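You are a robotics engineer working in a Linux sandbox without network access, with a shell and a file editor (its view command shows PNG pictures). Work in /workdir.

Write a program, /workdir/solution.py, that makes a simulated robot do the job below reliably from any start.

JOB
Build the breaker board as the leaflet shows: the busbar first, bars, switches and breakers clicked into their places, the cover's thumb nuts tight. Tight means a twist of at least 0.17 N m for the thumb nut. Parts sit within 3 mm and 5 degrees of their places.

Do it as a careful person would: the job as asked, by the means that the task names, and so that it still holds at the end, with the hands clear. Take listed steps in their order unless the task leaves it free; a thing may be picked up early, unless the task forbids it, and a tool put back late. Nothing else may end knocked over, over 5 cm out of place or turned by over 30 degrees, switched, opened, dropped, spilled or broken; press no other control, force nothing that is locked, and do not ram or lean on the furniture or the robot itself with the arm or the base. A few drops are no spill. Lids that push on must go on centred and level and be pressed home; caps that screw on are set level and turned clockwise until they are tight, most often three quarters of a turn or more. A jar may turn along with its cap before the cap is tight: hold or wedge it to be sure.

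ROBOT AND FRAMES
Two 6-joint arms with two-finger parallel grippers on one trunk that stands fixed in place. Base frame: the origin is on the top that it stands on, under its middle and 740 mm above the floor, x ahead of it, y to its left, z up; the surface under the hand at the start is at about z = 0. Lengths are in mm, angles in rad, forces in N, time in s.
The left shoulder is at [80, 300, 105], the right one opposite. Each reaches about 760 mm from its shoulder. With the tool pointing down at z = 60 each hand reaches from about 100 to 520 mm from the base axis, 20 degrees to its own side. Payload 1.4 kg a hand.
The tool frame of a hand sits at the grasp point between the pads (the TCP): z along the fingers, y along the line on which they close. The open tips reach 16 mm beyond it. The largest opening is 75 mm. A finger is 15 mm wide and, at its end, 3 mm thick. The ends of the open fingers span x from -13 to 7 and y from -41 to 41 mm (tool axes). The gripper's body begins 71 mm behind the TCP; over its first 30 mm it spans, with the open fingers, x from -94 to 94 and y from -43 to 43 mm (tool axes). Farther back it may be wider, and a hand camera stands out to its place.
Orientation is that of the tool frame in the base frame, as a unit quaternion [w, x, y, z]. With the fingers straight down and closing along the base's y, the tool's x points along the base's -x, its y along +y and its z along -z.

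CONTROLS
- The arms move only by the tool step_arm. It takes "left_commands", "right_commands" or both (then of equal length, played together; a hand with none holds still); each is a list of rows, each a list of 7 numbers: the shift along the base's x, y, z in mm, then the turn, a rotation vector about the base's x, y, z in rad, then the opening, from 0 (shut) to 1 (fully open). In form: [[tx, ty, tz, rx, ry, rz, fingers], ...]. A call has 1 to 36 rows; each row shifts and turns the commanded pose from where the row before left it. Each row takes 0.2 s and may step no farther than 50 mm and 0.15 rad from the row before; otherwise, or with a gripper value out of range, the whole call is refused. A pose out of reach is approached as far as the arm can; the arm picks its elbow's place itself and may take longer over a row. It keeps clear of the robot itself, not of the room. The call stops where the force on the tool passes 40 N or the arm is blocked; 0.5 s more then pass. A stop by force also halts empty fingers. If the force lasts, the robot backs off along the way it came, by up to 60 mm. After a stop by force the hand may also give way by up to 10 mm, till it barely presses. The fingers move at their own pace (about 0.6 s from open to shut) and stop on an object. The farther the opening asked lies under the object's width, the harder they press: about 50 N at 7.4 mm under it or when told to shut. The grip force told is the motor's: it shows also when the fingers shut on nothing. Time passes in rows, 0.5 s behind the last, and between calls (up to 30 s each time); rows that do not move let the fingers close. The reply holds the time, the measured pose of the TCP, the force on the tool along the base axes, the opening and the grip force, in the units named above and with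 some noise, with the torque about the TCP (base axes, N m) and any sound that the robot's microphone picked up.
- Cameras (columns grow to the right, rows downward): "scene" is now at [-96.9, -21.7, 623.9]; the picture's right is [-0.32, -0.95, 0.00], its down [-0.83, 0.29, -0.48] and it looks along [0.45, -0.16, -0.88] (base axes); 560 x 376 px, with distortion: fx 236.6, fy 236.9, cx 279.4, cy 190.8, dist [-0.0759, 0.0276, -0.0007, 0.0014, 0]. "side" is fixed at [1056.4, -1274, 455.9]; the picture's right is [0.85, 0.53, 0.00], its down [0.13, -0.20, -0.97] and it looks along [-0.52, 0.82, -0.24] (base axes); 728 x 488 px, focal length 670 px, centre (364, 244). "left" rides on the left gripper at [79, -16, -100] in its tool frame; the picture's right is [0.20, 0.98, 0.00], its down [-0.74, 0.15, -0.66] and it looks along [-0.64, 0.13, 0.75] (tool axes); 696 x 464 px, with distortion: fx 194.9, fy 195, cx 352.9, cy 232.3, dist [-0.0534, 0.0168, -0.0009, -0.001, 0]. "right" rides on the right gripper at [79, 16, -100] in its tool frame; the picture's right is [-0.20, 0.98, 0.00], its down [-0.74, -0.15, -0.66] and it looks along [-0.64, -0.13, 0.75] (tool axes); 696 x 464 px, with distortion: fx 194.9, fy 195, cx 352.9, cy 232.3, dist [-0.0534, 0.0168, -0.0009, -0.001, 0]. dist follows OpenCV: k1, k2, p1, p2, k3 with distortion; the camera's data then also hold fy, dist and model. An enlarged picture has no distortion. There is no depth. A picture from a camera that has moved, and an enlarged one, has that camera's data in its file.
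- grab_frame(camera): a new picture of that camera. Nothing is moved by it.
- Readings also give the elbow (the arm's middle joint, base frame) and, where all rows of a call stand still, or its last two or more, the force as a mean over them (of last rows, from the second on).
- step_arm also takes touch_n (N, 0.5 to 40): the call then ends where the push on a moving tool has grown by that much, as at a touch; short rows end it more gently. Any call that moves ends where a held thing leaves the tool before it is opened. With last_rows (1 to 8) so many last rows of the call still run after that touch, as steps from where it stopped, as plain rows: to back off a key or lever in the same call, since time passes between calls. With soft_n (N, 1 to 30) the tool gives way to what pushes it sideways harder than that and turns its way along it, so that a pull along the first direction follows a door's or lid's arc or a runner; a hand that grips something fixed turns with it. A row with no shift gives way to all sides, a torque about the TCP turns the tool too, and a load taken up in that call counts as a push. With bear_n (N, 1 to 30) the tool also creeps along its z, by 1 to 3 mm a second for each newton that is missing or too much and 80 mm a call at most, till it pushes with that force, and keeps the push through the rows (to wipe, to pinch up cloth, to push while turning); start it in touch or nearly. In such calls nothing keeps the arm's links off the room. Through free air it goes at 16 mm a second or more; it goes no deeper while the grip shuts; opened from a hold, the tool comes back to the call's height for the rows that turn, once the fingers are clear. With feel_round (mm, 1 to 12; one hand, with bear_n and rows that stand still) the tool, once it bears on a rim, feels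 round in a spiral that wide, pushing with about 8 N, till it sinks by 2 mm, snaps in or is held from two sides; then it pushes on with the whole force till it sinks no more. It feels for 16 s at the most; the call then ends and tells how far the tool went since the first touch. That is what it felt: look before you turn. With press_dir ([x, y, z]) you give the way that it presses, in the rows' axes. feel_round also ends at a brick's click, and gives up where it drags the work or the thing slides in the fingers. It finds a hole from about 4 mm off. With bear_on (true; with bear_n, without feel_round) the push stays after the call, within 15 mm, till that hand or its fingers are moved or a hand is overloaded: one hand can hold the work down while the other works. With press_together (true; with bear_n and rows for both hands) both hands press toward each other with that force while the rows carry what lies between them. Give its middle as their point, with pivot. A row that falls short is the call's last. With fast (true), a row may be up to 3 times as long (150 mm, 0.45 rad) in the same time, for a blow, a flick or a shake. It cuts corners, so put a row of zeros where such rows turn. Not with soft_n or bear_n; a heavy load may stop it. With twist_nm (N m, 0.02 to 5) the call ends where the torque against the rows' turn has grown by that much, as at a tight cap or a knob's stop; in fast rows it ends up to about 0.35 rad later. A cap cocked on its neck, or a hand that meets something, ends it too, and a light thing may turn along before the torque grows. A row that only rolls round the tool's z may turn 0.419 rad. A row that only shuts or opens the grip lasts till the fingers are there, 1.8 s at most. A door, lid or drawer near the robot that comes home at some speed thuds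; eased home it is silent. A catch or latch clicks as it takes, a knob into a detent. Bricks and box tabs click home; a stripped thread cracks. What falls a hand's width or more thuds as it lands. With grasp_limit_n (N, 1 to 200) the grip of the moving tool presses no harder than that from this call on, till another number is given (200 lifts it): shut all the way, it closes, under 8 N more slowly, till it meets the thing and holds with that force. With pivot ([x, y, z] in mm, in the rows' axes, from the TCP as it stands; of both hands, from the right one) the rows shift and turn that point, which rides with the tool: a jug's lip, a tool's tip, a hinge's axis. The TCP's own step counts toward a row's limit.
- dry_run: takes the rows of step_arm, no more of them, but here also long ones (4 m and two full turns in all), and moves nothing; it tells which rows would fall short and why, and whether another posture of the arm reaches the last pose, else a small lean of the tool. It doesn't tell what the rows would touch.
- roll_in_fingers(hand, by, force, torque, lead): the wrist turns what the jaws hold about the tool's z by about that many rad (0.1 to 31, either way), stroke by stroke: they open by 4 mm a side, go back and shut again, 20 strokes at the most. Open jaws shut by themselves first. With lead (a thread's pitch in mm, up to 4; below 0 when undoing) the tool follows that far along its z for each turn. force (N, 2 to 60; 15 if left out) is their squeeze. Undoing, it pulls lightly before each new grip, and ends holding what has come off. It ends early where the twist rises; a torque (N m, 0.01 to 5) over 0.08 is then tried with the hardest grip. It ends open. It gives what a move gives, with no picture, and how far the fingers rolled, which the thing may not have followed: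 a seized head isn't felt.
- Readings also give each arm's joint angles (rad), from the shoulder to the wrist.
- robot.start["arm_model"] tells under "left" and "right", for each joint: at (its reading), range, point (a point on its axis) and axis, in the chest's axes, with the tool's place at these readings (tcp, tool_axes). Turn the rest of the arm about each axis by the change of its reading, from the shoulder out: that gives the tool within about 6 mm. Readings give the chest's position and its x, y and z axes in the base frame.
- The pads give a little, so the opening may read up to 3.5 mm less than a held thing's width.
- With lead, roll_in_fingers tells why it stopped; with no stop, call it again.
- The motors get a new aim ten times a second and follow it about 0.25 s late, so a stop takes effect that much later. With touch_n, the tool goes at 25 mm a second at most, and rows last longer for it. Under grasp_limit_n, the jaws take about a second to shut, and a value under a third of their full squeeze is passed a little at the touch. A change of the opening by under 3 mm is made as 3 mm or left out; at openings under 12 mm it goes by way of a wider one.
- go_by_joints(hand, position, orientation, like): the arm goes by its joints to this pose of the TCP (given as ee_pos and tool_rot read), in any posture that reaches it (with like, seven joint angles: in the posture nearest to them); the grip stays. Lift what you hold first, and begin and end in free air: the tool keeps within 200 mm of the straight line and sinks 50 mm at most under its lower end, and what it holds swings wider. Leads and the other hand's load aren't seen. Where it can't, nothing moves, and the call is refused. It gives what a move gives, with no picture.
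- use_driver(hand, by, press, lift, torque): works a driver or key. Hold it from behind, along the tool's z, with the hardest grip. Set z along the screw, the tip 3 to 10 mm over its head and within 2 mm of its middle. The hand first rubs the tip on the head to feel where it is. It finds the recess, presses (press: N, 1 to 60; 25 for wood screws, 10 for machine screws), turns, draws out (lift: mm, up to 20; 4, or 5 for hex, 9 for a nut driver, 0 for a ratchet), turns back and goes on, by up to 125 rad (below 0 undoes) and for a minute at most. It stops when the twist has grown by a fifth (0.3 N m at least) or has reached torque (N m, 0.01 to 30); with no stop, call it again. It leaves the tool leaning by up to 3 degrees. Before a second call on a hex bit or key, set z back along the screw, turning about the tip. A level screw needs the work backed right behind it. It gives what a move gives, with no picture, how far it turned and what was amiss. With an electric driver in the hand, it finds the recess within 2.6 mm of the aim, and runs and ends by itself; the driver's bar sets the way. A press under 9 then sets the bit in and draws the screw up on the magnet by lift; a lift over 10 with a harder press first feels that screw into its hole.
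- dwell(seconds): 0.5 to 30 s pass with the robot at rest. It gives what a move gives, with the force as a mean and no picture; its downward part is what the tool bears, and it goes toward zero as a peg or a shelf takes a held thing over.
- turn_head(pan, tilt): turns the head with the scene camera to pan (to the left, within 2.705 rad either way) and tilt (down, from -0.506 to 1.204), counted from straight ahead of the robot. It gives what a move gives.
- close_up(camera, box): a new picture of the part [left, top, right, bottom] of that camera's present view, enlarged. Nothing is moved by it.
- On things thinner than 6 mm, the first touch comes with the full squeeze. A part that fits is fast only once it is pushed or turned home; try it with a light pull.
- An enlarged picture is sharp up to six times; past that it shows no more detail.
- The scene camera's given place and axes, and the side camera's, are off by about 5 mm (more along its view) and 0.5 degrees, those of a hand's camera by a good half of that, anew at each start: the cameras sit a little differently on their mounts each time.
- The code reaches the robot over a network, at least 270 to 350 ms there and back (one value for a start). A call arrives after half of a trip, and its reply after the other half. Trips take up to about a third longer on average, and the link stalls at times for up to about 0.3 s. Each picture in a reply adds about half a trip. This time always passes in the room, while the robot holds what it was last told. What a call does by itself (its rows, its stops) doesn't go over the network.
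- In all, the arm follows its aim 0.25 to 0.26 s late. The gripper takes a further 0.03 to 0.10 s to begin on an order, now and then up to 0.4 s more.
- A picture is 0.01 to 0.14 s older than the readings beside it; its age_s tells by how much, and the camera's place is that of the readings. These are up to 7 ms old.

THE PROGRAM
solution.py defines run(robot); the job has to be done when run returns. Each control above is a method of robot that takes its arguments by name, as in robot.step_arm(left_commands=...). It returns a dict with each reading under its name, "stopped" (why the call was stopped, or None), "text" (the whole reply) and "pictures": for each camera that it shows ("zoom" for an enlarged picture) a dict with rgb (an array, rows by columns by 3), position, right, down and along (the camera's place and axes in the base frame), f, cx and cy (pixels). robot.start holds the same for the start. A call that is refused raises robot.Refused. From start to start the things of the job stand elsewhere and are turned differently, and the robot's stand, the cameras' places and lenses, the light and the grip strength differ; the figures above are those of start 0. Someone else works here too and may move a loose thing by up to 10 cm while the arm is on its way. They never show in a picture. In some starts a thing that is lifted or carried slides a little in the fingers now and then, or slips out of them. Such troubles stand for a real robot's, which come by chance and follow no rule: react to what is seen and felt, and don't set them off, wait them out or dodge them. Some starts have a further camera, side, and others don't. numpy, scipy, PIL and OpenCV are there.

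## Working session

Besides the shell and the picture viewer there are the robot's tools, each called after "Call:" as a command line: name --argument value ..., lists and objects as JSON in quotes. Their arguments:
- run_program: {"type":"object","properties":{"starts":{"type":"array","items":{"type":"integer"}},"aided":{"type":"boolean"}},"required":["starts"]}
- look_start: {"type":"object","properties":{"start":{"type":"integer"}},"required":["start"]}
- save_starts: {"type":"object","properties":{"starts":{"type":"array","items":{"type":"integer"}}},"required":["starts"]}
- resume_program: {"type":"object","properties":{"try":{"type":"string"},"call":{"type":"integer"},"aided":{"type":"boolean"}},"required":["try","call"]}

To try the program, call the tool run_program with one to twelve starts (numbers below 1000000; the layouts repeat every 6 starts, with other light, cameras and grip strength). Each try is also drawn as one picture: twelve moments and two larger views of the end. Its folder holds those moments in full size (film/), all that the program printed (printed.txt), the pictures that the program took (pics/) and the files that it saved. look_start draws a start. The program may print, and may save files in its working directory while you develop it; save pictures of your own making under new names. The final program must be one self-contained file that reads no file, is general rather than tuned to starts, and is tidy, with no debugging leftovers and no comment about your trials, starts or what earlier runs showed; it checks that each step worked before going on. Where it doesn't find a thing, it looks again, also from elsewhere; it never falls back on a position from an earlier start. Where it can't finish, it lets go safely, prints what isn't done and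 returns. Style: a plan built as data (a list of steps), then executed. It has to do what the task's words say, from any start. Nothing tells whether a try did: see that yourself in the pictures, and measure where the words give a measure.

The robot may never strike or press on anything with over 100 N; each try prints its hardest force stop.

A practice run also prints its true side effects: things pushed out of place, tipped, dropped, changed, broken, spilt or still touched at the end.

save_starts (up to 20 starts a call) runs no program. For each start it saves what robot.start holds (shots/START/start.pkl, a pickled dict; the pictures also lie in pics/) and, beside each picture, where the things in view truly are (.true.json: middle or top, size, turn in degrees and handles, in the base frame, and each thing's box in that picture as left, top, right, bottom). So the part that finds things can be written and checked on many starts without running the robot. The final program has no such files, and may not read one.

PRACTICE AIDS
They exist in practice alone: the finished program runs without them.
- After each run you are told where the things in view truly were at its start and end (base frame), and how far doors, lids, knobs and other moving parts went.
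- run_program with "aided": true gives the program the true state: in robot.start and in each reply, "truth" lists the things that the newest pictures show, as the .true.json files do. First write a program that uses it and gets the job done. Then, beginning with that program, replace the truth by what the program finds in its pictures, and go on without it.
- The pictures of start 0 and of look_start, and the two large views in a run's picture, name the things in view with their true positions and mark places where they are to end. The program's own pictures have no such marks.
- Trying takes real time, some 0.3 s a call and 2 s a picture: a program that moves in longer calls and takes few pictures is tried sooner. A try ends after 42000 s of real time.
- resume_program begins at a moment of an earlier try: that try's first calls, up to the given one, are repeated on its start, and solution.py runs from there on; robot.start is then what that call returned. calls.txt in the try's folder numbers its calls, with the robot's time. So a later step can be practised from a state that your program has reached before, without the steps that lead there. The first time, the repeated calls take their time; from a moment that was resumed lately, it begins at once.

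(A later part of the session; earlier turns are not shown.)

```bash
cd /workdir && ls -la && wc -l src/*.py && cat mk && cat src/a_geom.py src/b_shape.py
```

```text
total 292
drwxr-xr-x 10 agent agent  4096 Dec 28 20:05 .
drwxr-xr-x 22 root  root   4096 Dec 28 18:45 ..
-rw-r--r--  1 agent agent    41 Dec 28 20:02 .gitignore
drwxr-xr-x  2 agent agent  4096 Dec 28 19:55 __pycache__
-rw-r--r--  1 agent agent  2329 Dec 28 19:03 board.pkl
-rw-r--r--  1 agent agent  2210 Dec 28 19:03 board2.pkl
-rw-r--r--  1 agent agent  3291 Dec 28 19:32 board3.pkl
-rw-r--r--  1 agent agent 28561 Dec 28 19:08 cal.pkl
-rw-r--r--  1 agent agent  6806 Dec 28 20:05 dev.py
-rw-r--r--  1 agent agent   563 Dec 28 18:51 dump.py
drwxr-xr-x  2 agent agent  4096 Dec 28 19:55 exp
-rw-r--r--  1 agent agent  2909 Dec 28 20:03 found12.pkl
-rw-r--r--  1 agent agent  2909 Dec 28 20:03 found13.pkl
-rw-r--r--  1 agent agent  2909 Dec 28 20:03 found14.pkl
-rw-r--r--  1 agent agent  2909 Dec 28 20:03 found15.pkl
-rw-r--r--  1 agent agent  2909 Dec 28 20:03 found16.pkl
-rw-r--r--  1 agent agent  2909 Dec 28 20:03 found17.pkl
-rw-r--r--  1 agent agent   713 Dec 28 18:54 kin_test.py
-rwxr-xr-x  1 agent agent    88 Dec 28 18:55 mk
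-rw-r--r--  1 agent agent  7524 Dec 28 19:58 models_dev.py
-rw-r--r--  1 agent agent   600 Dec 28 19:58 mont.py
-rw-r--r--  1 agent agent  2350 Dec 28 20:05 o1.txt
-rw-r--r--  1 agent agent  3162 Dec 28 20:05 o2.txt
-rw-r--r--  1 agent agent 61702 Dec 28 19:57 orbit.pkl
drwxr-xr-x  2 agent agent  4096 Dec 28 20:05 pics
drwxr-xr-x 27 agent agent  4096 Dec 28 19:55 runs
drwxr-xr-x 20 agent agent  4096 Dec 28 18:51 shots
-rw-r--r--  1 agent agent 53379 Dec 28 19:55 solution.py
drwxr-xr-x  2 agent agent  4096 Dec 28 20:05 src
drwxr-xr-x  2 agent agent  4096 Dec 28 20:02 src_old
drwxr-xr-x  3 agent agent  4096 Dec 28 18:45 start0
-rw-r--r--  1 agent agent  1913 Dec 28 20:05 t.py
-rw-r--r--  1 agent agent  1478 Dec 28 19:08 t2.py
-rw-r--r--  1 agent agent  1632 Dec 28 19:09 t3.py
-rw-r--r--  1 agent agent  1081 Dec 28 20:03 test_find.py
-rw-r--r--  1 agent agent  1913 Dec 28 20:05 test_plan.py
  129 src/a_geom.py
  143 src/b_shape.py
  105 src/c_models.py
   84 src/cc_kinds.py
  247 src/d_view.py
   70 src/dd_find.py
  246 src/e_arm.py
  178 src/f_world.py
  193 src/g_plan.py
 1395 total
#!/bin/bash
cat "$@" > /workdir/solution.py; python3 -m py_compile /workdir/solution.py
import collections
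import functools
import itertools
import math
import numpy as np
import cv2
from scipy.spatial import ConvexHull
from scipy.spatial.transform import Rotation


# ---------------------------------------------------------------- geometry

def vec(*values):
    return np.array(values, float)


def unit(v):
    return v / np.linalg.norm(v)


def rot(rotvec):
    return cv2.Rodrigues(np.asarray(rotvec, float).reshape(3, 1))[0]


def rotvec_of(R):
    return Rotation.from_matrix(R).as_rotvec()


def pose(R=None, p=(0, 0, 0)):
    T = np.eye(4)
    if R is not None:
        T[:3, :3] = R
    T[:3, 3] = p
    return T


def shift(x, y, z):
    return pose(None, (x, y, z))


def turn(x, y, z):
    return pose(rot((x, y, z)))


def flat_pose(x, y, yaw, z=0.0):
    return pose(rot((0, 0, yaw)), (x, y, z))


def inv(T):
    return pose(T[:3, :3].T, -T[:3, :3].T @ T[:3, 3])


def apply(T, points):
    return np.asarray(points, float) @ T[:3, :3].T + T[:3, 3]


def yaw_of(T):
    return math.atan2(T[1, 0], T[0, 0])


def gap(A, B):
    """The shift and the turn (base axes) that take pose A to pose B."""
    return B[:3, 3] - A[:3, 3], rotvec_of(B[:3, :3] @ A[:3, :3].T)


def between(A, B, share):
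    d, w = gap(A, B)
    return pose(rot(w * share) @ A[:3, :3], A[:3, 3] + d * share)


def moved(T, d, w=(0, 0, 0)):
    return pose(rot(w) @ T[:3, :3], T[:3, 3] + np.asarray(d, float))


class Chain:
    """The six joints of one arm, from the model that the robot gives at the start."""

    USED = [0, 1, 3, 4, 5, 6]

    def __init__(self, model, chest):
        take = lambda key: np.array(model[key], float)[self.USED]
        self.at, self.limits = take('at'), take('range')
        self.points = take('point') + chest
        self.axes = np.array([unit(a) for a in take('axis')])
        u, _, vt = np.linalg.svd(np.array(model['tool_axes'], float).T)
        self.tool = pose(u @ vt, np.array(model['tcp']) + chest)

    def links(self, q):
        """The tool's pose, and each joint's point and axis, at the angles q."""
        R, p = np.eye(3), np.zeros(3)
        points, axes = np.empty((6, 3)), np.empty((6, 3))
        for i in range(6):
            points[i], axes[i] = R @ self.points[i] + p, R @ self.axes[i]
            R = R @ rot(self.axes[i] * (q[i] - self.at[i]))
            p = points[i] - R @ self.points[i]
        return pose(R, p) @ self.tool, points, axes

    def forward(self, q):
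        return self.links(q)[0]

    def jacobian(self, q):
        T, points, axes = self.links(q)
        return T, np.vstack([np.cross(axes, T[:3, 3] - points).T, axes.T])

    def inverse(self, goal, q=None):
        """Joint angles for a pose, whatever the limits; None where it is too far."""
        if q is None:
            d = goal[:3, 3] - self.points[0]
            q = self.at.copy()
            q[0] = math.atan2(d[1], d[0]) * self.axes[0][2]
            q[5] += rotvec_of(self.forward(q)[:3, :3].T @ goal[:3, :3])[2] * -self.axes[5][2]
        q = np.array(q, float)
        scale = vec(1, 1, 1, 200, 200, 200)
        for _ in range(40):
            T, J = self.jacobian(q)
            miss = np.concatenate(gap(T, goal)) * scale
            if np.abs(miss).max() < 0.02:
                q[5] = (q[5] + math.pi) % math.tau - math.pi
                return q
            J = J * scale[:, None]
            step = np.linalg.solve(J.T @ J + 25 * np.eye(6), J.T @ miss)
            q += step * min(1.0, 0.4 / np.abs(step).max())
        return None

    def room(self, q):
        """How far the angles q are from the nearest joint limit."""
        if q is None:
            return -1.0
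        return float(min((q - self.limits[:, 0]).min(), (self.limits[:, 1] - q).min()))


# ---------------------------------------------------------------- shapes

TABLE = (100, 121, 140)


class Solid:
    """A convex piece: its planes, and its edges with the normals of the faces that meet there."""

    def __init__(self, corners, colour, bevel=0.0):
        self.corners, self.bevel = np.array(corners, float), bevel
        self.colour = (*colour, 0.66)[:4]           # red, green, blue and how light its upright faces are
        self.span = None
        hull = ConvexHull(self.corners)
        _, first = np.unique(hull.equations.round(4) + 0.0, axis=0, return_index=True)
        self.planes = hull.equations[first]
        self.edges = {}
        for i, face in enumerate(hull.simplices):
            for k, j in enumerate(hull.neighbors[i]):
                n1, n2 = hull.equations[i, :3], hull.equations[j, :3]
                if n1 @ n2 < 0.9999:
                    self.edges[tuple(sorted(np.delete(face, k)))] = (n1, n2)

    def shifted(self, by):
        other = Solid(self.corners + by, self.colour, self.bevel)
        other.span = None if self.span is None else self.span + by
        return other

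    def edge_points(self, spacing):
        """Rows of point, direction, the two normals and the bevel."""
        rows = []
        for (i, j), (n1, n2) in sorted(self.edges.items()):
            a, b = self.corners[i], self.corners[j]
            length = np.linalg.norm(b - a)
            if length > 1.2:
                count = max(1, round(length / spacing))
                rest = [*(b - a) / length, *n1, *n2, self.bevel]
                rows += [[*(a + (b - a) * (k + 0.5) / count), *rest] for k in range(count)]
        return rows


def box(x, y, z, colour, bevel=0.0):
    """A block by its spans along x, y and z; a single number is a half width."""
    spans = [(-s, s) if np.isscalar(s) else sorted(s) for s in (x, y, z)]
    solid = Solid([(a, b, c) for a in spans[0] for b in spans[1] for c in spans[2]], colour, bevel)
    solid.span = np.array(spans, float).T
    return solid


def rod(x, y, radius, z, colour, sides=12):
    """An upright cylinder."""
    angles = np.arange(sides) * math.tau / sides
    return Solid([(x + radius * math.cos(a), y + radius * math.sin(a), h) for a in angles for h in z], colour)


class Shape:
    """A rigid thing made of convex pieces, with points along all of its edges."""

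    def __init__(self, solids, spacing):
        self.solids, boxes = solids, [s for s in solids if s.span is not None]
        self.hulls = [s for s in solids if s.span is None]
        self.boxes = np.array([s.span for s in boxes]).reshape(-1, 2, 3)
        self.colours = np.array([s.colour for s in boxes + self.hulls], float)
        self.edges = np.array([row for s in solids for row in s.edge_points(spacing)])
        corners = np.concatenate([s.corners for s in solids])
        points = np.concatenate([corners, self.edges[:, :3]])
        self.skin = points[np.unique((points / 4).round(), axis=0, return_index=True)[1]]
        self.low, self.high = corners.min(0), corners.max(0)
        self.middle = (self.low + self.high) / 2
        self.radius = np.linalg.norm(self.high - self.low) / 2

    def outline(self, eye):
        """Sharp corners, seen points and directions of the edges that face an eye at this place."""
        p, along, n1, n2, bevel = np.split(self.edges, [3, 6, 9, 12], axis=1)
        f1, f2 = (((eye - p) * n).sum(1, keepdims=True) for n in (n1, n2))
        out = np.where((f1 > 0) & (f2 > 0), n1 + n2, np.abs(f2) * n1 + np.abs(f1) * n2)
        out /= np.linalg.norm(out, axis=1, keepdims=True) + 1e-9
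        facing = ((f1 > 0) | (f2 > 0))[:, 0]
        return p[facing], (p + bevel * (out - n1 - n2))[facing], along[facing]

    def cast(self, eye, rays):
        """For each ray: how far it goes, and the colour and the normal that it meets."""
        rays = np.where(np.abs(rays) < 1e-9, 1e-9, rays)
        reach, which = np.full(len(rays), np.inf), np.zeros(len(rays), int)
        normal, rows = np.zeros((len(rays), 3)), np.arange(len(rays))
        if len(self.boxes):
            a, b = ((self.boxes[None, :, k] - eye) / rays[:, None] for k in (0, 1))
            entry = np.minimum(a, b)
            near, far = entry.max(2), np.maximum(a, b).min(2)
            near[(near > far) | (near < 0)] = np.inf
            which = near.argmin(1)
            reach = near[rows, which]
            face = entry[rows, which].argmax(1)
            normal[rows, face] = -np.sign(rays[rows, face])
        for k, hull in enumerate(self.hulls):
            rate = rays @ hull.planes[:, :3].T + 1e-12
            cross = -(hull.planes[:, :3] @ eye + hull.planes[:, 3]) / rate
            entry = np.where(rate < 0, cross, -np.inf)
            near, far = entry.max(1), np.where(rate > 0, cross, np.inf).min(1)
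            hit = (near > 0) & (near < far) & (near < reach)
            reach[hit], which[hit] = near[hit], len(self.boxes) + k
            normal[hit] = hull.planes[entry[hit].argmax(1), :3]
        return reach, self.colours[which], normal

    def distance(self, points):
        """Roughly how far points of its own frame are from the shape; below 0 inside."""
        least = np.full(len(points), np.inf)
        if len(self.boxes):
            out = np.maximum(self.boxes[None, :, 0] - points[:, None], points[:, None] - self.boxes[None, :, 1])
            least = (np.linalg.norm(np.maximum(out, 0), axis=2) + np.minimum(out.max(2), 0)).min(1)
        for hull in self.hulls:
            least = np.minimum(least, (points @ hull.planes[:, :3].T + hull.planes[:, 3]).max(1))
        return least


def cast(bodies, eye, rays):
    """Distance, shaded colour, normal and body (-1: the table) that each ray meets."""
    reach = np.full(len(rays), 5000.0)
    colour = np.tile(vec(*TABLE, 1), (len(rays), 1))
    normal = np.tile(vec(0, 0, 1), (len(rays), 1))
    owner = np.full(len(rays), -1)
    for k, (shape, T) in enumerate(bodies):
        to_middle = apply(T, shape.middle) - eye
        near = np.flatnonzero(to_middle @ to_middle - (rays @ to_middle) ** 2 < shape.radius ** 2)
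        if len(near):
            t, c, n = shape.cast(apply(inv(T), eye), rays[near] @ T[:3, :3])
            hit = t < reach[near]
            i = near[hit]
            reach[i], colour[i], normal[i], owner[i] = t[hit], c[hit], n[hit] @ T[:3, :3].T, k
    return reach, colour[:, :3] * (1 - (1 - colour[:, 3:]) * (1 - np.maximum(normal[:, 2:], 0))), normal, owner


def separation(a, A, b, B, enough):
    """The least distance between two posed shapes; anything over 'enough' is as good."""
    if np.linalg.norm(apply(A, a.middle) - apply(B, b.middle)) > a.radius + b.radius + enough:
        return enough
    for one, other, T in ((a, b, inv(B) @ A), (b, a, inv(A) @ B)):
        points = apply(T, one.skin)
        near = ((points > other.low - enough) & (points < other.high + enough)).all(1)
        if near.any():
            enough = min(enough, other.distance(points[near]).min())
    return enough
```

```bash
cd /workdir && cat src/c_models.py src/cc_kinds.py
```

```text
# ---------------------------------------------------------------- the kit and the robot, in mm

GREY, DARK, STEEL, SLOT = (170, 170, 165), (85, 85, 90), (135, 135, 130), (60, 60, 60)
WHITE, BLACK, SHADE = (225, 225, 220), (50, 48, 50), (60, 66, 70, 1)
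BRASS, COPPER, SCREW = (175, 140, 60, 0.35), (170, 90, 45, 0.4), (200, 200, 205, 0.5)
PAINT = {'black': BLACK, 'orange': (228, 125, 55), 'red': (200, 55, 55),
         'yellow': (230, 195, 45), 'blue': (50, 100, 195), 'green': (55, 150, 80)}
PITCH = 18.0
POST = vec(102, 62)
FINGERTIP = 16.0


def board_shape():
    """x runs along the rail, y towards the holders of the bars, z up from the table."""
    solids = [box(116, 81, (0, 4.3), GREY), box(94, 17, (28.8, 30.2), STEEL), box(91.7, 14.4, (4, 28.8), GREY, 2)]
    for k in range(10):
        x = (k - 4.5) * PITCH
        solids.append(box((x - 5.45, x + 5.45), 2.45, (30.2, 30.25), SLOT))
    for a in (-1, 1):
        x = a * 48
        solids += [box((a * 116.1, a * 113), 81, (0, 22.1), GREY, 1), box(116, (a * 81, a * 77.9), (0, 22.1), GREY, 1),
                   box((a * 116, a * 138), 11.8, (0, 3), GREY), box((a * 90.7, a * 94.2), 17, (30, 41.7), DARK, 0.6),
                   box((x - 41.4, x + 41.4), (54.5, 73.5), (4, 18), DARK, 0.6),
                   box((a * 88.7, a * 91.7), (-43.4, -29.4), (4, 14), DARK, 0.6),
                   rod(*a * POST, 5.8, (4, 73.2), WHITE), rod(*a * POST, 3.15, (73.2, 86.6), GREY)]
        for b in (-1, 1):
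            solids += [box((a * 70, a * 91.7), (-36.4 + b * 7, -36.4 + b * 4.05), (4, 14), DARK, 0.6),
                       box((x + b * 41.4, x + b * 38.4), (54.5, 73.5), (18, 22), DARK, 0.6)]
            solids += [box((x + b * 12, x + b * 41.4), (64 + c * 9.5, 64 + c * 6.5), (18, 22), DARK, 0.6)
                       for c in (-1, 1)]
    return Shape(solids, 3.0)


def module_shape(colour, slots):
    """A switch or a breaker: a white body with a notch for the rail, a coloured nose and a lever."""
    half = slots * PITCH / 2 - 0.3
    lever = PAINT['red'] if colour == 'black' else BLACK
    return Shape([box(half, 42, (4.4, 46), WHITE, 0.5), box(half, (18.5, 42), (0, 6), WHITE, 0.5),
                  box(half, (-42, -18.5), (0, 6), WHITE, 0.5), box(half - 0.07, 22.4, (46, 66.2), PAINT[colour], 0.5),
                  box(half - 3, (-11.4, -4.7), (66.2, 74.1), lever, 1.4)], 2.0)


def bar_shape(colour):
    screws = [rod(k * 28 / 3, 0, 2.7, (18, 19.3), SCREW) for k in range(-3, 4)]
    return Shape([box(38, 6, (0, 12), PAINT[colour], 1), box(34, 3.9, (12, 18), BRASS, 0.3)] + screws, 1.5)


def busbar_shape():
    teeth = [box((x - 3.9, x + 3.9), 0.95, (14, 20), COPPER) for x in (np.arange(10) - 4.5) * PITCH]
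    return Shape([box(88, 3.5, (0, 14), PAINT['orange'], 0.7)] + teeth, 2.0)


def cover_shape():
    solids = [box(39.7, (-54.5, -40.5), (64, 81.5), (105, 105, 105), 1.5)]
    for a in (-1, 1):
        solids += [box(120, (a * 23.25, a * 85), (61, 64), WHITE), box((a * 91.2, a * 120), 85, (61, 64), WHITE),
                   box(120, (a * 82, a * 85), (0.5, 64), WHITE), box((a * 117, a * 120), 85, (0.5, 64), WHITE),
                   box(117, (a * 81.9, a * 82), (0.5, 61), SHADE), box((a * 116.9, a * 117), 82, (0.5, 61), SHADE),
                   rod(*a * POST, 4, (64, 64.05), SLOT)]
    return Shape(solids, 3.0)


def nut_shape():
    return Shape([rod(0, 0, 12.55, (0, 18), (55, 57, 62), 24), rod(0, 0, 3.4, (18, 18.05), (15, 15, 15))], 1.5)


def leaflet_shape():
    panel = [(x, y + t, z) for x in (-210, 210) for y, z in ((-96, 0), (38, 265)) for t in (0, 3)]
    return Shape([Solid(panel, WHITE), box(210, (-93, 96), (0, 2), GREY)], 8.0)


def stand_shape():
    """The head's pole and the feet of both arms, in the base frame."""
    ring = np.arange(8) * math.tau / 8
    pole = [(x + 22 * math.cos(a), 22 * math.sin(a), z) for x, z in ((0, 60), (-135, 500)) for a in ring]
    solids = [rod(0, 0, 56, (0, 10), GREY), rod(0, 0, 44, (10, 75), BLACK), Solid(pole, BLACK)]
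    for y in (-300, 300):
        solids += [rod(60, y, 58, (0, 140), BLACK), box((22, 98), (y - 105, y + 105), (0, 6), BLACK)]
    return Shape(solids, 8.0)


@functools.lru_cache(maxsize=None)
def fingers_shape(opening, spacing=4.0):
    """Both fingers in the tool frame, each by its cross-sections: z, near and far edge, inner and outer face."""
    sections = [(FINGERTIP, 3.9, -4.7, 0, 3.4), (8.4, 5.5, -15.4, 0, 4.2), (-9.4, 5.1, -29.2, 0.2, 7.4),
                (-55, 5.5, -65.3, 3.2, 26.2)]
    solids = []
    for a in (-1, 1):
        rings = [[(x, a * (opening / 2 + y), z)
                  for x, y in ((near, inner), (near, outer), (far, inner + 0.5 * (z < 12)), (far, inner + 2.6))]
                 for z, near, far, inner, outer in sections]
        solids += [Solid(low + high, (55, 55, 57)) for low, high in zip(rings, rings[1:])]
    return Shape(solids, spacing)


@functools.lru_cache(maxsize=None)
def palm_shape(side):
    """The gripper's body with its camera and the wrist, in the tool frame."""
    y = 16 if side == 'right' else -16
    stalk = [(x, y + b, z + c) for x, z in ((70, -112), (-20, -165)) for b in (-6, 6) for c in (-6, 6)]
    return Shape([box((-94, 7), 48, (-80, -55), BLACK), rod(-44, 0, 32, (-200, -80), BLACK, 8),
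                  box((-96, -70), 22, (-120, -80), BLACK), box((62, 96), (y - 17, y + 17), (-118, -84), BLACK),
                  Solid(stalk, BLACK), box((-120, -10), 36, (-275, -135), BLACK)], 6.0)


# ---------------------------------------------------------------- kinds of things and ways to hold them

UP = vec(0, 0, 1)
FINGERS_DOWN = np.diag([-1.0, 1.0, -1.0])


class Grasp:
    """The tool's pose in a thing's frame, from the place of the fingertips and three angles in degrees.

    The tilt is about the line on which the jaws close; a lean sets the jaws askew to the faces.
    """

    def __init__(self, tip, width, yaw, tilt, lean, cost):
        yaw_, tilt_, lean_ = np.radians((yaw, tilt, lean))
        R = rot((0, 0, yaw_)) @ rot((lean_, 0, 0)) @ rot((0, -tilt_, 0)) @ FINGERS_DOWN
        self.T = pose(R, tip) @ shift(0, 0, -FINGERTIP)
        self.width, self.lean, self.cost = width, lean_, cost


def grasps(tips, width, tilts, yaws=(0,), leans=(0,), cost=0.0):
    """All combinations; the first tilt is the best one."""
    return [Grasp(tip, width, yaw, tilt, lean, cost + abs(tilt - tilts[0]) / 4 + abs(lean) / 2)
            for tip in tips for yaw in yaws for tilt in tilts for lean in leans]


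class Kind:
    """A kind of thing.

    sign: its telling colour, the middle and the size of that patch, and the least score of a true match.
    folds: how many turns about its z leave it the same.
    fitting: the grasps with which it can be put into its place; moving: more that serve to shift it.
    """

    def __init__(self, name, shape, sign, folds=1, fitting=(), moving=()):
        self.name, self.shape, self.folds = name, shape, folds
        self.colour, self.patch, self.spread, self.least = sign[0], vec(*sign[1]), sign[2], sign[3]
        self.fitting = sorted(fitting, key=lambda g: g.cost)
        self.moving = sorted([*fitting, *moving], key=lambda g: g.cost)
        self.twins = [turn(0, 0, k * math.tau / folds) for k in range(folds)]


def module_kind(name, colour, slots):
    sign = (PAINT['red'], (0, -8, 71), 9, 0.45) if colour == 'black' else (PAINT[colour], (0, 0, 60), 14, 0.45)
    tilts = (6, 0, 13, 20, 28, -8, 36, 44)
    return Kind(name, module_shape(colour, slots), sign, 1, grasps([(-1.5, 0, 50)], 44.8, tilts[:5]),
                grasps([(-1.5, 0, 50)], 44.8, tilts, cost=0.5) + grasps([(1.5, 0, 50)], 44.8, tilts, (180,), cost=0.5)
                + grasps([(0, 0, 46)], slots * PITCH - 0.7, tilts, (90, -90), cost=1))


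def bar_kind(name, colour, seen_as):
    tilts = (12, 6, 18, 24, 30, 0, 36, 42)
    return Kind(name, bar_shape(colour), (seen_as, (0, 0, 7), 18, 0.12), 2, grasps([(-3, 0, 5)], 12, tilts[:4]),
                grasps([(-3, 0, 5), (-26, 0, 5), (22, 0, 5)], 12, tilts, cost=1)
                + grasps([(-3, 0, 7), (-26, 0, 7)], 12, tilts, leans=(-12, 12, -22, 22), cost=2))


def busbar_kind():
    tilts = (10, 4, 16, 22, 28, 34, 40)
    return Kind('busbar', busbar_shape(), ((150, 80, 45), (0, 0, 10), 35, 0.2), 2, grasps([(-3, 0, 4)], 7, tilts[:4]),
                grasps([(-3, 0, 4), (-45, 0, 4), (40, 0, 4)], 7, tilts, cost=1)
                + grasps([(-3, 0, 6), (-45, 0, 6)], 7, tilts, leans=(-12, 12), cost=2))


def cover_kind():
    tilts = (18, 24, 30, 36, 42, 48, 54, 60)
    return Kind('cover', cover_shape(), (WHITE, (0, 0, 50), 65, 0.35), 1, grasps([(-3, -47.5, 67.5)], 14, tilts[:3]),
                grasps([(-3, -47.5, 68)], 14, tilts, cost=1) + grasps([(-24, -47.5, 68)], 14, tilts, cost=4)
                + grasps([(3, -47.5, 68)], 14, tilts, (180,), cost=1))


def nut_kind():
    return Kind('thumb nut', nut_shape(), ((40, 42, 48), (0, 0, 11), 9, 0.42), 24,
                grasps([(0, 0, 5)], 24.6, (4, 10, 16, 22, 28, 34, 40)))


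KINDS = {kind.name: kind for kind in [
    Kind('leaflet', leaflet_shape(), (WHITE, (0, -29, 133), 110, 0.25)),
    Kind('board', board_shape(), ((135, 135, 135), (0, 0, 12), 60, 0.25)),
    cover_kind(), module_kind('orange safety switch', 'orange', 2), module_kind('black main switch', 'black', 2),
    *(module_kind(colour + ' breaker', colour, 1) for colour in ('red', 'yellow', 'blue', 'green')),
    busbar_kind(), bar_kind('blue neutral bar', 'blue', (40, 75, 140)),
    bar_kind('green earth bar', 'green', (45, 105, 62)), nut_kind()]}
```

```bash
cd /workdir && cat src/d_view.py src/dd_find.py
```

```text
# ---------------------------------------------------------------- pictures

class View:
    """A picture with its camera; the pose T may be a better one than the camera tells."""

    def __init__(self, picture, T=None):
        self.rgb = picture['rgb']
        self.height, self.width = self.rgb.shape[:2]
        self.focal = vec(picture['f'], picture.get('fy', picture['f']))
        self.centre = vec(picture['cx'], picture['cy']) - 0.5
        self.dist = np.array(picture.get('dist', np.zeros(5)), float)
        u, _, vt = np.linalg.svd(np.array([picture[k] for k in ('right', 'down', 'along')]).T)
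        self.told = pose(u @ vt, picture['position'])
        self.T = self.told if T is None else T
        self.smooth = cv2.GaussianBlur(self.rgb.astype(np.float32), (0, 0), 0.7)
        self.hidden = np.zeros((self.height, self.width), np.uint8)

    def project(self, points):
        p = apply(inv(self.T), points)
        z = np.maximum(p[..., 2], 1e-3)
        x, y = p[..., 0] / z, p[..., 1] / z
        if self.dist.any():
            k1, k2, p1, p2, k3 = self.dist
            r2 = np.minimum(x * x + y * y, 6.0)
            radial = 1 + r2 * (k1 + r2 * (k2 + r2 * k3))
            x, y = (x * radial + 2 * p1 * x * y + p2 * (r2 + 2 * x * x),
                    y * radial + 2 * p2 * x * y + p1 * (r2 + 2 * y * y))
        return np.stack([x, y], -1) * self.focal + self.centre

    def towards(self, point, pixel, half):
        """A small square view of the surroundings of a point, with so many mm to a pixel."""
        eye = self.T[:3, 3]
        far, along = np.linalg.norm(point - eye), unit(point - eye)
        right = unit(np.cross(self.T[:3, 1], along))
        axes = np.array([right, np.cross(along, right), along])
        across = (np.mgrid[-half:half, -half:half][::-1].transpose(1, 2, 0) + 0.5) * pixel
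        pixels = self.project(point + across @ axes[:2])
        coarser = np.linalg.norm(pixels[half, half + 1] - pixels[half, half])
        source = cv2.GaussianBlur(self.rgb, (0, 0), 0.4 * coarser) if coarser > 1.3 else self.rgb
        view = View({'rgb': self.sample(pixels, source), 'f': far / pixel, 'cx': half, 'cy': half,
                     'position': eye, **dict(zip(('right', 'down', 'along'), axes))})
        view.hidden = (~self.inside(pixels)).astype(np.uint8)
        return view

    def even_out(self, places):
        """Scales the colours so that the table, which shows at most of these places, has its usual one."""
        pixels = self.project(places)
        gain = TABLE / np.median(self.sample(pixels[self.inside(pixels)][None])[0], axis=0)
        self.rgb, self.smooth = ((image * gain).astype(np.float32) for image in (self.rgb, self.smooth))

    def inside(self, pixels, margin=2):
        ok = (pixels >= margin).all(-1) & (pixels < (self.width - 1 - margin, self.height - 1 - margin)).all(-1)
        at = np.where(ok[..., None], pixels, 0).round().astype(int)
        return ok & (self.hidden[at[..., 1], at[..., 0]] == 0)

    def sample(self, pixels, image=None):
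        at = pixels.astype(np.float32)
        return cv2.remap(self.smooth if image is None else image, at[..., 0], at[..., 1],
                         cv2.INTER_LINEAR, borderMode=cv2.BORDER_REPLICATE)


class Edges:
    """The edges of one body that a view should show, with the colours expected on both sides."""

    def __init__(self, view, shape, T, others=(), most=900):
        eye = view.T[:3, 3]
        corners, local, along = shape.outline(apply(inv(T), eye))
        index = np.flatnonzero(view.inside(view.project(apply(T, local))))
        index = index[::len(index) // (3 * most) + 1]
        points, along = apply(T, local[index]), along[index] @ T[:3, :3].T
        sight = apply(T, corners[index]) - eye
        far = np.linalg.norm(sight, axis=1)
        across = np.cross(sight / far[:, None], along)
        slant = np.linalg.norm(across, axis=1)
        across /= slant[:, None] + 1e-9
        spread = np.maximum(0.6, far / view.focal[0])
        colours, own, clear = [], [], []
        for sign in (-1, 1):
            rays = sight + across * (sign * spread)[:, None]
            rays /= np.linalg.norm(rays, axis=1, keepdims=True)
            reach, colour, normal, owner = cast([(shape, T), *others], eye, rays)
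            off_face = np.abs(((rays * reach[:, None] - sight) * normal).sum(1))
            own.append((owner == 0) & (off_face < 0.5 + spread) & (np.abs(reach - far) < 1 + 15 * spread))
            clear.append(own[-1] | (reach > far - 1 - 3 * spread))
            colours.append(colour)
        seen = (own[0] | own[1]) & clear[0] & clear[1] & (slant > 0.25)
        c0, c1 = colours
        step = (c1 - c0) / (c1 + c0 + 60).mean(1, keepdims=True)
        contrast = np.linalg.norm(step, axis=1)
        keep = np.flatnonzero(seen & (contrast > 0.07))
        keep = keep[::len(keep) // most + 1]
        self.view, self.index, self.local = view, index[keep], local[index[keep]]
        self.sides = np.stack([c0[keep], c1[keep]], 1)
        self.step = step[keep] / contrast[keep, None]
        self.weight = np.minimum(1.0, contrast[keep] / 0.25)
        self.pixels = view.project(points[keep])
        tangent = view.project(points[keep] + 0.1 * along[keep]) - self.pixels
        tangent /= np.linalg.norm(tangent, axis=1, keepdims=True)
        self.normal = tangent[:, ::-1] * (1, -1)
        sideways = ((view.project(points[keep] + 0.1 * across[keep]) - self.pixels) * self.normal).sum(1)
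        self.normal *= np.sign(sideways)[:, None]
        self.scale = np.abs(sideways) / 0.1

    def __len__(self):
        return len(self.local)

    def candidates(self, reach, count=4):
        """Across each edge, the offsets (pixels) and merits of the likeliest steps in colour."""
        offsets = np.arange(-reach - 3, reach + 4, dtype=float)
        line = self.pixels[:, None] + offsets[None, :, None] * self.normal[:, None]
        tangent = self.normal[:, None, ::-1] * (1, -1)
        profile = sum(self.view.sample(line + k * tangent) for k in (-1.5, 0, 1.5)) / 3
        slope = ((profile[:, 2:] - profile[:, :-2]) * self.step[:, None]).sum(2)
        left, mid, right = slope[:, 1:-3], slope[:, 2:-2], slope[:, 3:-1]
        before, after = profile[:, 1:-5], profile[:, 5:-1]
        strength = np.maximum(mid, 0) / ((before + after).mean(2) + 40)
        merit = strength ** 2 / (strength ** 2 + 0.05 ** 2)
        merit *= np.exp(-0.5 * (tint_gap(before, self.sides[:, :1]) + tint_gap(after, self.sides[:, 1:])) / 0.35 ** 2)
        merit *= (mid > left) & (mid >= right) & self.view.inside(line[:, 3:-3])
        place = offsets[3:-3] + 0.5 * (left - right) / np.minimum(left - 2 * mid + right, -1e-6)
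        best = np.argsort(-merit, axis=1)[:, :count]
        merit = np.take_along_axis(merit, best, 1)
        return np.where(merit > 0, np.take_along_axis(place, best, 1), 0), merit

    def jacobian(self, T, about):
        """Pixels across each edge for a shift, and for a turn about a point (base axes)."""
        points = apply(T, self.local)
        here = self.view.project(points)
        rate = np.stack([((self.view.project(points + d) - here) * self.normal).sum(1) / 0.01
                         for d in 0.01 * np.eye(3)], 1)
        return np.hstack([rate, np.cross(points - about, rate)])

    def offset(self, T):
        return ((self.view.project(apply(T, self.local)) - self.pixels) * self.normal).sum(1)


def tint(colours):
    logs = np.log(colours + 25.0)
    return logs - logs.mean(-1, keepdims=True)


def tint_gap(a, b):
    return ((tint(a) - tint(b)) ** 2).sum(-1)


def likeness(colours, colour):
    """From 0 to 1, how well colours of an evened view match this one."""
    lighter = np.log((colours.mean(-1) + 25) / (np.mean(colour) + 25))
    return np.exp(-0.5 * (tint_gap(colours, vec(*colour)) / 0.2 ** 2 + (lighter / 0.3) ** 2))


def skew(v):
    return np.array([[0, -v[2], v[1]], [v[2], 0, -v[0]], [-v[1], v[0], 0]])


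def doubt(shifts, turns, pivot=(0, 0, 0)):
    """Covariance of a pose from spreads in mm and degrees; it turns about a point this far off."""
    spread = np.diag(np.concatenate([np.ones(3) * shifts, np.radians(np.ones(3) * turns)]))
    spread[:3, 3:] = skew(pivot) @ spread[3:, 3:]
    return spread @ spread.T


class Fit:
    def __init__(self, T, cov, score, count):
        self.T, self.cov, self.score, self.count = T, cov, score, count


def fit_pose(views, shape, prior, cov, others=(), start=None, reaches=(14, 7, 4), most=900):
    """Moves a shape from its likely pose till its edges lie on those in the views."""
    T = prior if start is None else start
    stiff = np.linalg.inv(cov)
    total, score, count = stiff, 0.0, 0
    for reach in reaches:
        sets = [e for e in (Edges(v, shape, T, others, most) for v in views) if len(e) > 3]
        if not sets:
            return Fit(T, cov, 0.0, 0)
        found = [e.candidates(reach) for e in sets]
        place, merit = (np.concatenate([f[k] for f in found]) for k in (0, 1))
        weight = np.concatenate([e.weight for e in sets])
        floor = np.concatenate([np.hypot(0.45, 0.15 * e.scale) for e in sets])
        J = np.concatenate([e.jacobian(T, T[:3, 3]) for e in sets])
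        for width in np.geomspace(reach / 2, reach / 6, 6):
            sigma = np.maximum(width, floor)
            miss = place - np.concatenate([e.offset(T) for e in sets])[:, None]
            like = merit * np.exp(-0.5 * (miss / sigma[:, None]) ** 2)
            share = like / (like.sum(1, keepdims=True) + 0.1)
            w = weight * 0.15 / np.maximum(0.5 * sigma, floor) ** 2
            total = stiff + J.T @ (J * (w * share.sum(1))[:, None])
            pull = J.T @ (w * (share * miss).sum(1)) + stiff @ np.concatenate(gap(T, prior))
            step = np.linalg.solve(total, pull)
            T = moved(T, step[:3], step[3:])
        close = merit * np.exp(-0.5 * (miss / (2 * floor[:, None])) ** 2)
        score, count = float(close.max(1) @ weight / weight.sum()), len(weight)
    return Fit(T, np.linalg.inv(total), score, count)


def search(view, shape, poses, cov, radius, others=(), keep=3):
    """Slides each pose's edges over the picture; returns the best matches as poses."""
    blur = cv2.GaussianBlur(view.smooth, (0, 0), 1.3)
    level = blur.mean(2, keepdims=True) * 2 + 40
    gx, gy = (cv2.Sobel(blur, cv2.CV_32F, a, 1 - a, scale=0.25) / level for a in (1, 0))
    tints = tint(view.smooth).astype(np.float32)
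    steps = np.arange(-radius, radius + 1, 2.0)
    slides = np.stack(np.meshgrid(steps, steps), -1).reshape(-1, 2)
    matches = []
    for T in poses:
        e = Edges(view, shape, T, others, 160)
        if len(e) < 10:
            continue
        at, normal = e.pixels[:, None] + slides, e.normal[:, None]
        slope = view.sample(at, gx) * normal[..., :1] + view.sample(at, gy) * normal[..., 1:]
        strength = np.maximum((slope * e.step[:, None]).sum(2), 0)
        wrong = sum(((view.sample(at + k * normal, tints) - tint(e.sides[:, None, i])) ** 2).sum(2)
                    for i, k in enumerate((-2.5, 2.5)))
        merit = strength / (strength + 0.04) * np.exp(-0.5 * wrong / 0.35 ** 2)
        scores = (e.weight @ merit / e.weight.sum()).reshape(len(steps), -1).astype(np.float32)
        peaks = np.flatnonzero(scores == cv2.dilate(scores, np.ones((5, 5))))
        for i in peaks[np.argsort(-scores.flat[peaks])[:keep]]:
            matches.append((scores.flat[i], T, e, slides[i]))
    results = []
    for _, T, e, slide in sorted(matches, key=lambda m: -m[0])[:keep]:
        J = e.jacobian(T, T[:3, 3])
        step = np.linalg.solve(J.T @ J / 20 + np.linalg.inv(cov), J.T @ (e.normal @ slide) / 20)
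        results.append(moved(T, step[:3], step[3:]))
    return results


def stitched(tiles):
    """One view from enlarged pictures that share their camera's place and axes, evened out in brightness."""
    views = [View(tile) for tile in tiles]
    focal = max(v.focal[0] for v in views)
    ends = np.array([(corner - v.centre) / v.focal * focal for v in views for corner in ((0, 0), (v.width, v.height))])
    centre, (width, height) = -ends.min(0), np.ptp(ends, axis=0).astype(int)
    whole = np.full((height, width, 3), np.nan, np.float32)
    for v in views:
        k = focal / v.focal
        part = cv2.warpAffine(v.rgb.astype(np.float32), np.c_[np.diag(k), centre - k * v.centre], (width, height),
                              borderValue=(np.nan,) * 3)
        ratios = (whole + 1) / (part + 1)
        shared = np.isfinite(ratios).all(2)
        whole = np.where(np.isnan(whole), part * (np.median(ratios[shared], 0) if shared.any() else 1), whole)
    view = View({**tiles[0], 'rgb': np.nan_to_num(whole), 'f': focal, 'fy': focal,
                 'cx': centre[0] + 0.5, 'cy': centre[1] + 0.5})
    view.hidden = cv2.dilate(np.isnan(whole[..., 0]).astype(np.uint8), np.ones((7, 7)))
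    return view


# ---------------------------------------------------------------- finding things on the table

def table_grid(low, high, step, z=0.0):
    x, y = np.meshgrid(*(np.arange(a, b, step) for a, b in zip(low, high)))
    return np.stack([x, y, np.full(x.shape, z)], -1)


def best_first(fits):
    return sorted((f for f in fits if f.count >= 20), key=lambda f: -f.score)


def presence(view, shape, T, others):
    """The share of a body's visible surface that looks more like it than like the table; None if it is hidden."""
    eye = view.T[:3, 3]
    points = apply(T, shape.middle + 0.85 * (shape.skin - shape.middle))[::len(shape.skin) // 300 + 1]
    rays = (points - eye) / np.linalg.norm(points - eye, axis=1, keepdims=True)
    _, colour, _, owner = cast([(shape, T), *others], eye, rays)
    pixels = view.project(points)
    seen = (owner == 0) & view.inside(pixels)
    if seen.mean() < 0.3:
        return None
    found = view.sample(pixels[seen][None])[0]
    misfit = lambda c: tint_gap(found, c) + 0.15 * np.log((found.mean(-1) + 25) / (c.mean(-1) + 25)) ** 2
    return float((misfit(colour[seen]) < misfit(vec(*TABLE))).mean())


def seeds(view, kind, height, area, others, count):
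    """Places at this height where a patch of the kind's colour stands out."""
    step = max(2.0, kind.spread / 8)
    places = table_grid(*area, step, height)
    pixels = view.project(places)
    liking = (likeness(view.sample(pixels), kind.colour) * view.inside(pixels)).astype(np.float32)
    lit = liking > 0.05
    rays = places[lit] - view.T[:3, 3]
    reach = cast(others, view.T[:3, 3], rays / np.linalg.norm(rays, axis=1, keepdims=True))[0]
    liking[lit] *= reach > np.linalg.norm(rays, axis=1) + 12
    inner, outer = (cv2.GaussianBlur(liking, (0, 0), k * kind.spread / step, borderType=cv2.BORDER_CONSTANT)
                    for k in (1, 2))
    merit = inner - outer
    peaks = np.flatnonzero((merit == cv2.dilate(merit, np.ones((7, 7)))) & (merit > 0.15 * merit.max()) & (merit > 0.005))
    return places.reshape(-1, 3)[peaks[np.argsort(-merit.flat[peaks])[:count]]]


def spot(view, kind, area, others, rests=(np.eye(4),), count=4):
    """The best fit of the kind at each likely place of an evened view, the best first."""
    shape, fits = kind.shape, []
    cov = doubt((30, 30, 0.5), (0.3, 0.3, 8))
    yaws = np.arange(0, math.tau / kind.folds - 0.1, math.radians(10))
    for seed in seeds(view, kind, apply(rests[0], kind.patch)[2], area, others, count):
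        eye = view.T[:3, 3]
        pixel = max(shape.radius / 35, np.linalg.norm(seed - eye) / view.focal[0])
        slide = int(max(8, min(1.2 * kind.spread / pixel, 24)))
        near = view.towards(seed, pixel, int(1.6 * shape.radius / pixel) + slide + 10)
        poses = []
        for rest in rests:
            patch = apply(rest, kind.patch)
            x, y, _ = eye + (seed - eye) * (patch[2] - eye[2]) / (seed[2] - eye[2])
            poses += [flat_pose(x, y, yaw) @ shift(-patch[0], -patch[1], 0) @ rest for yaw in yaws]
        rough = [fit_pose([near], shape, T, cov, others, reaches=(5, 3), most=300).T
                 for T in search(near, shape, poses, cov, slide, others, 4)]
        polish = lambda T: fit_pose([view], shape, T, cov, others, reaches=(7, 4, 3), most=500)
        fine = best_first(map(polish, rough))
        if fine and kind.folds == 1:
            fine = best_first([fine[0], polish(fine[0].T @ turn(0, 0, math.pi))])
        for fit in fine[:1]:
            fit.score *= min(1.0, (presence(view, shape, fit.T, others) or 0) / 0.6)
            fits.append(fit)
    return best_first(fits)
```

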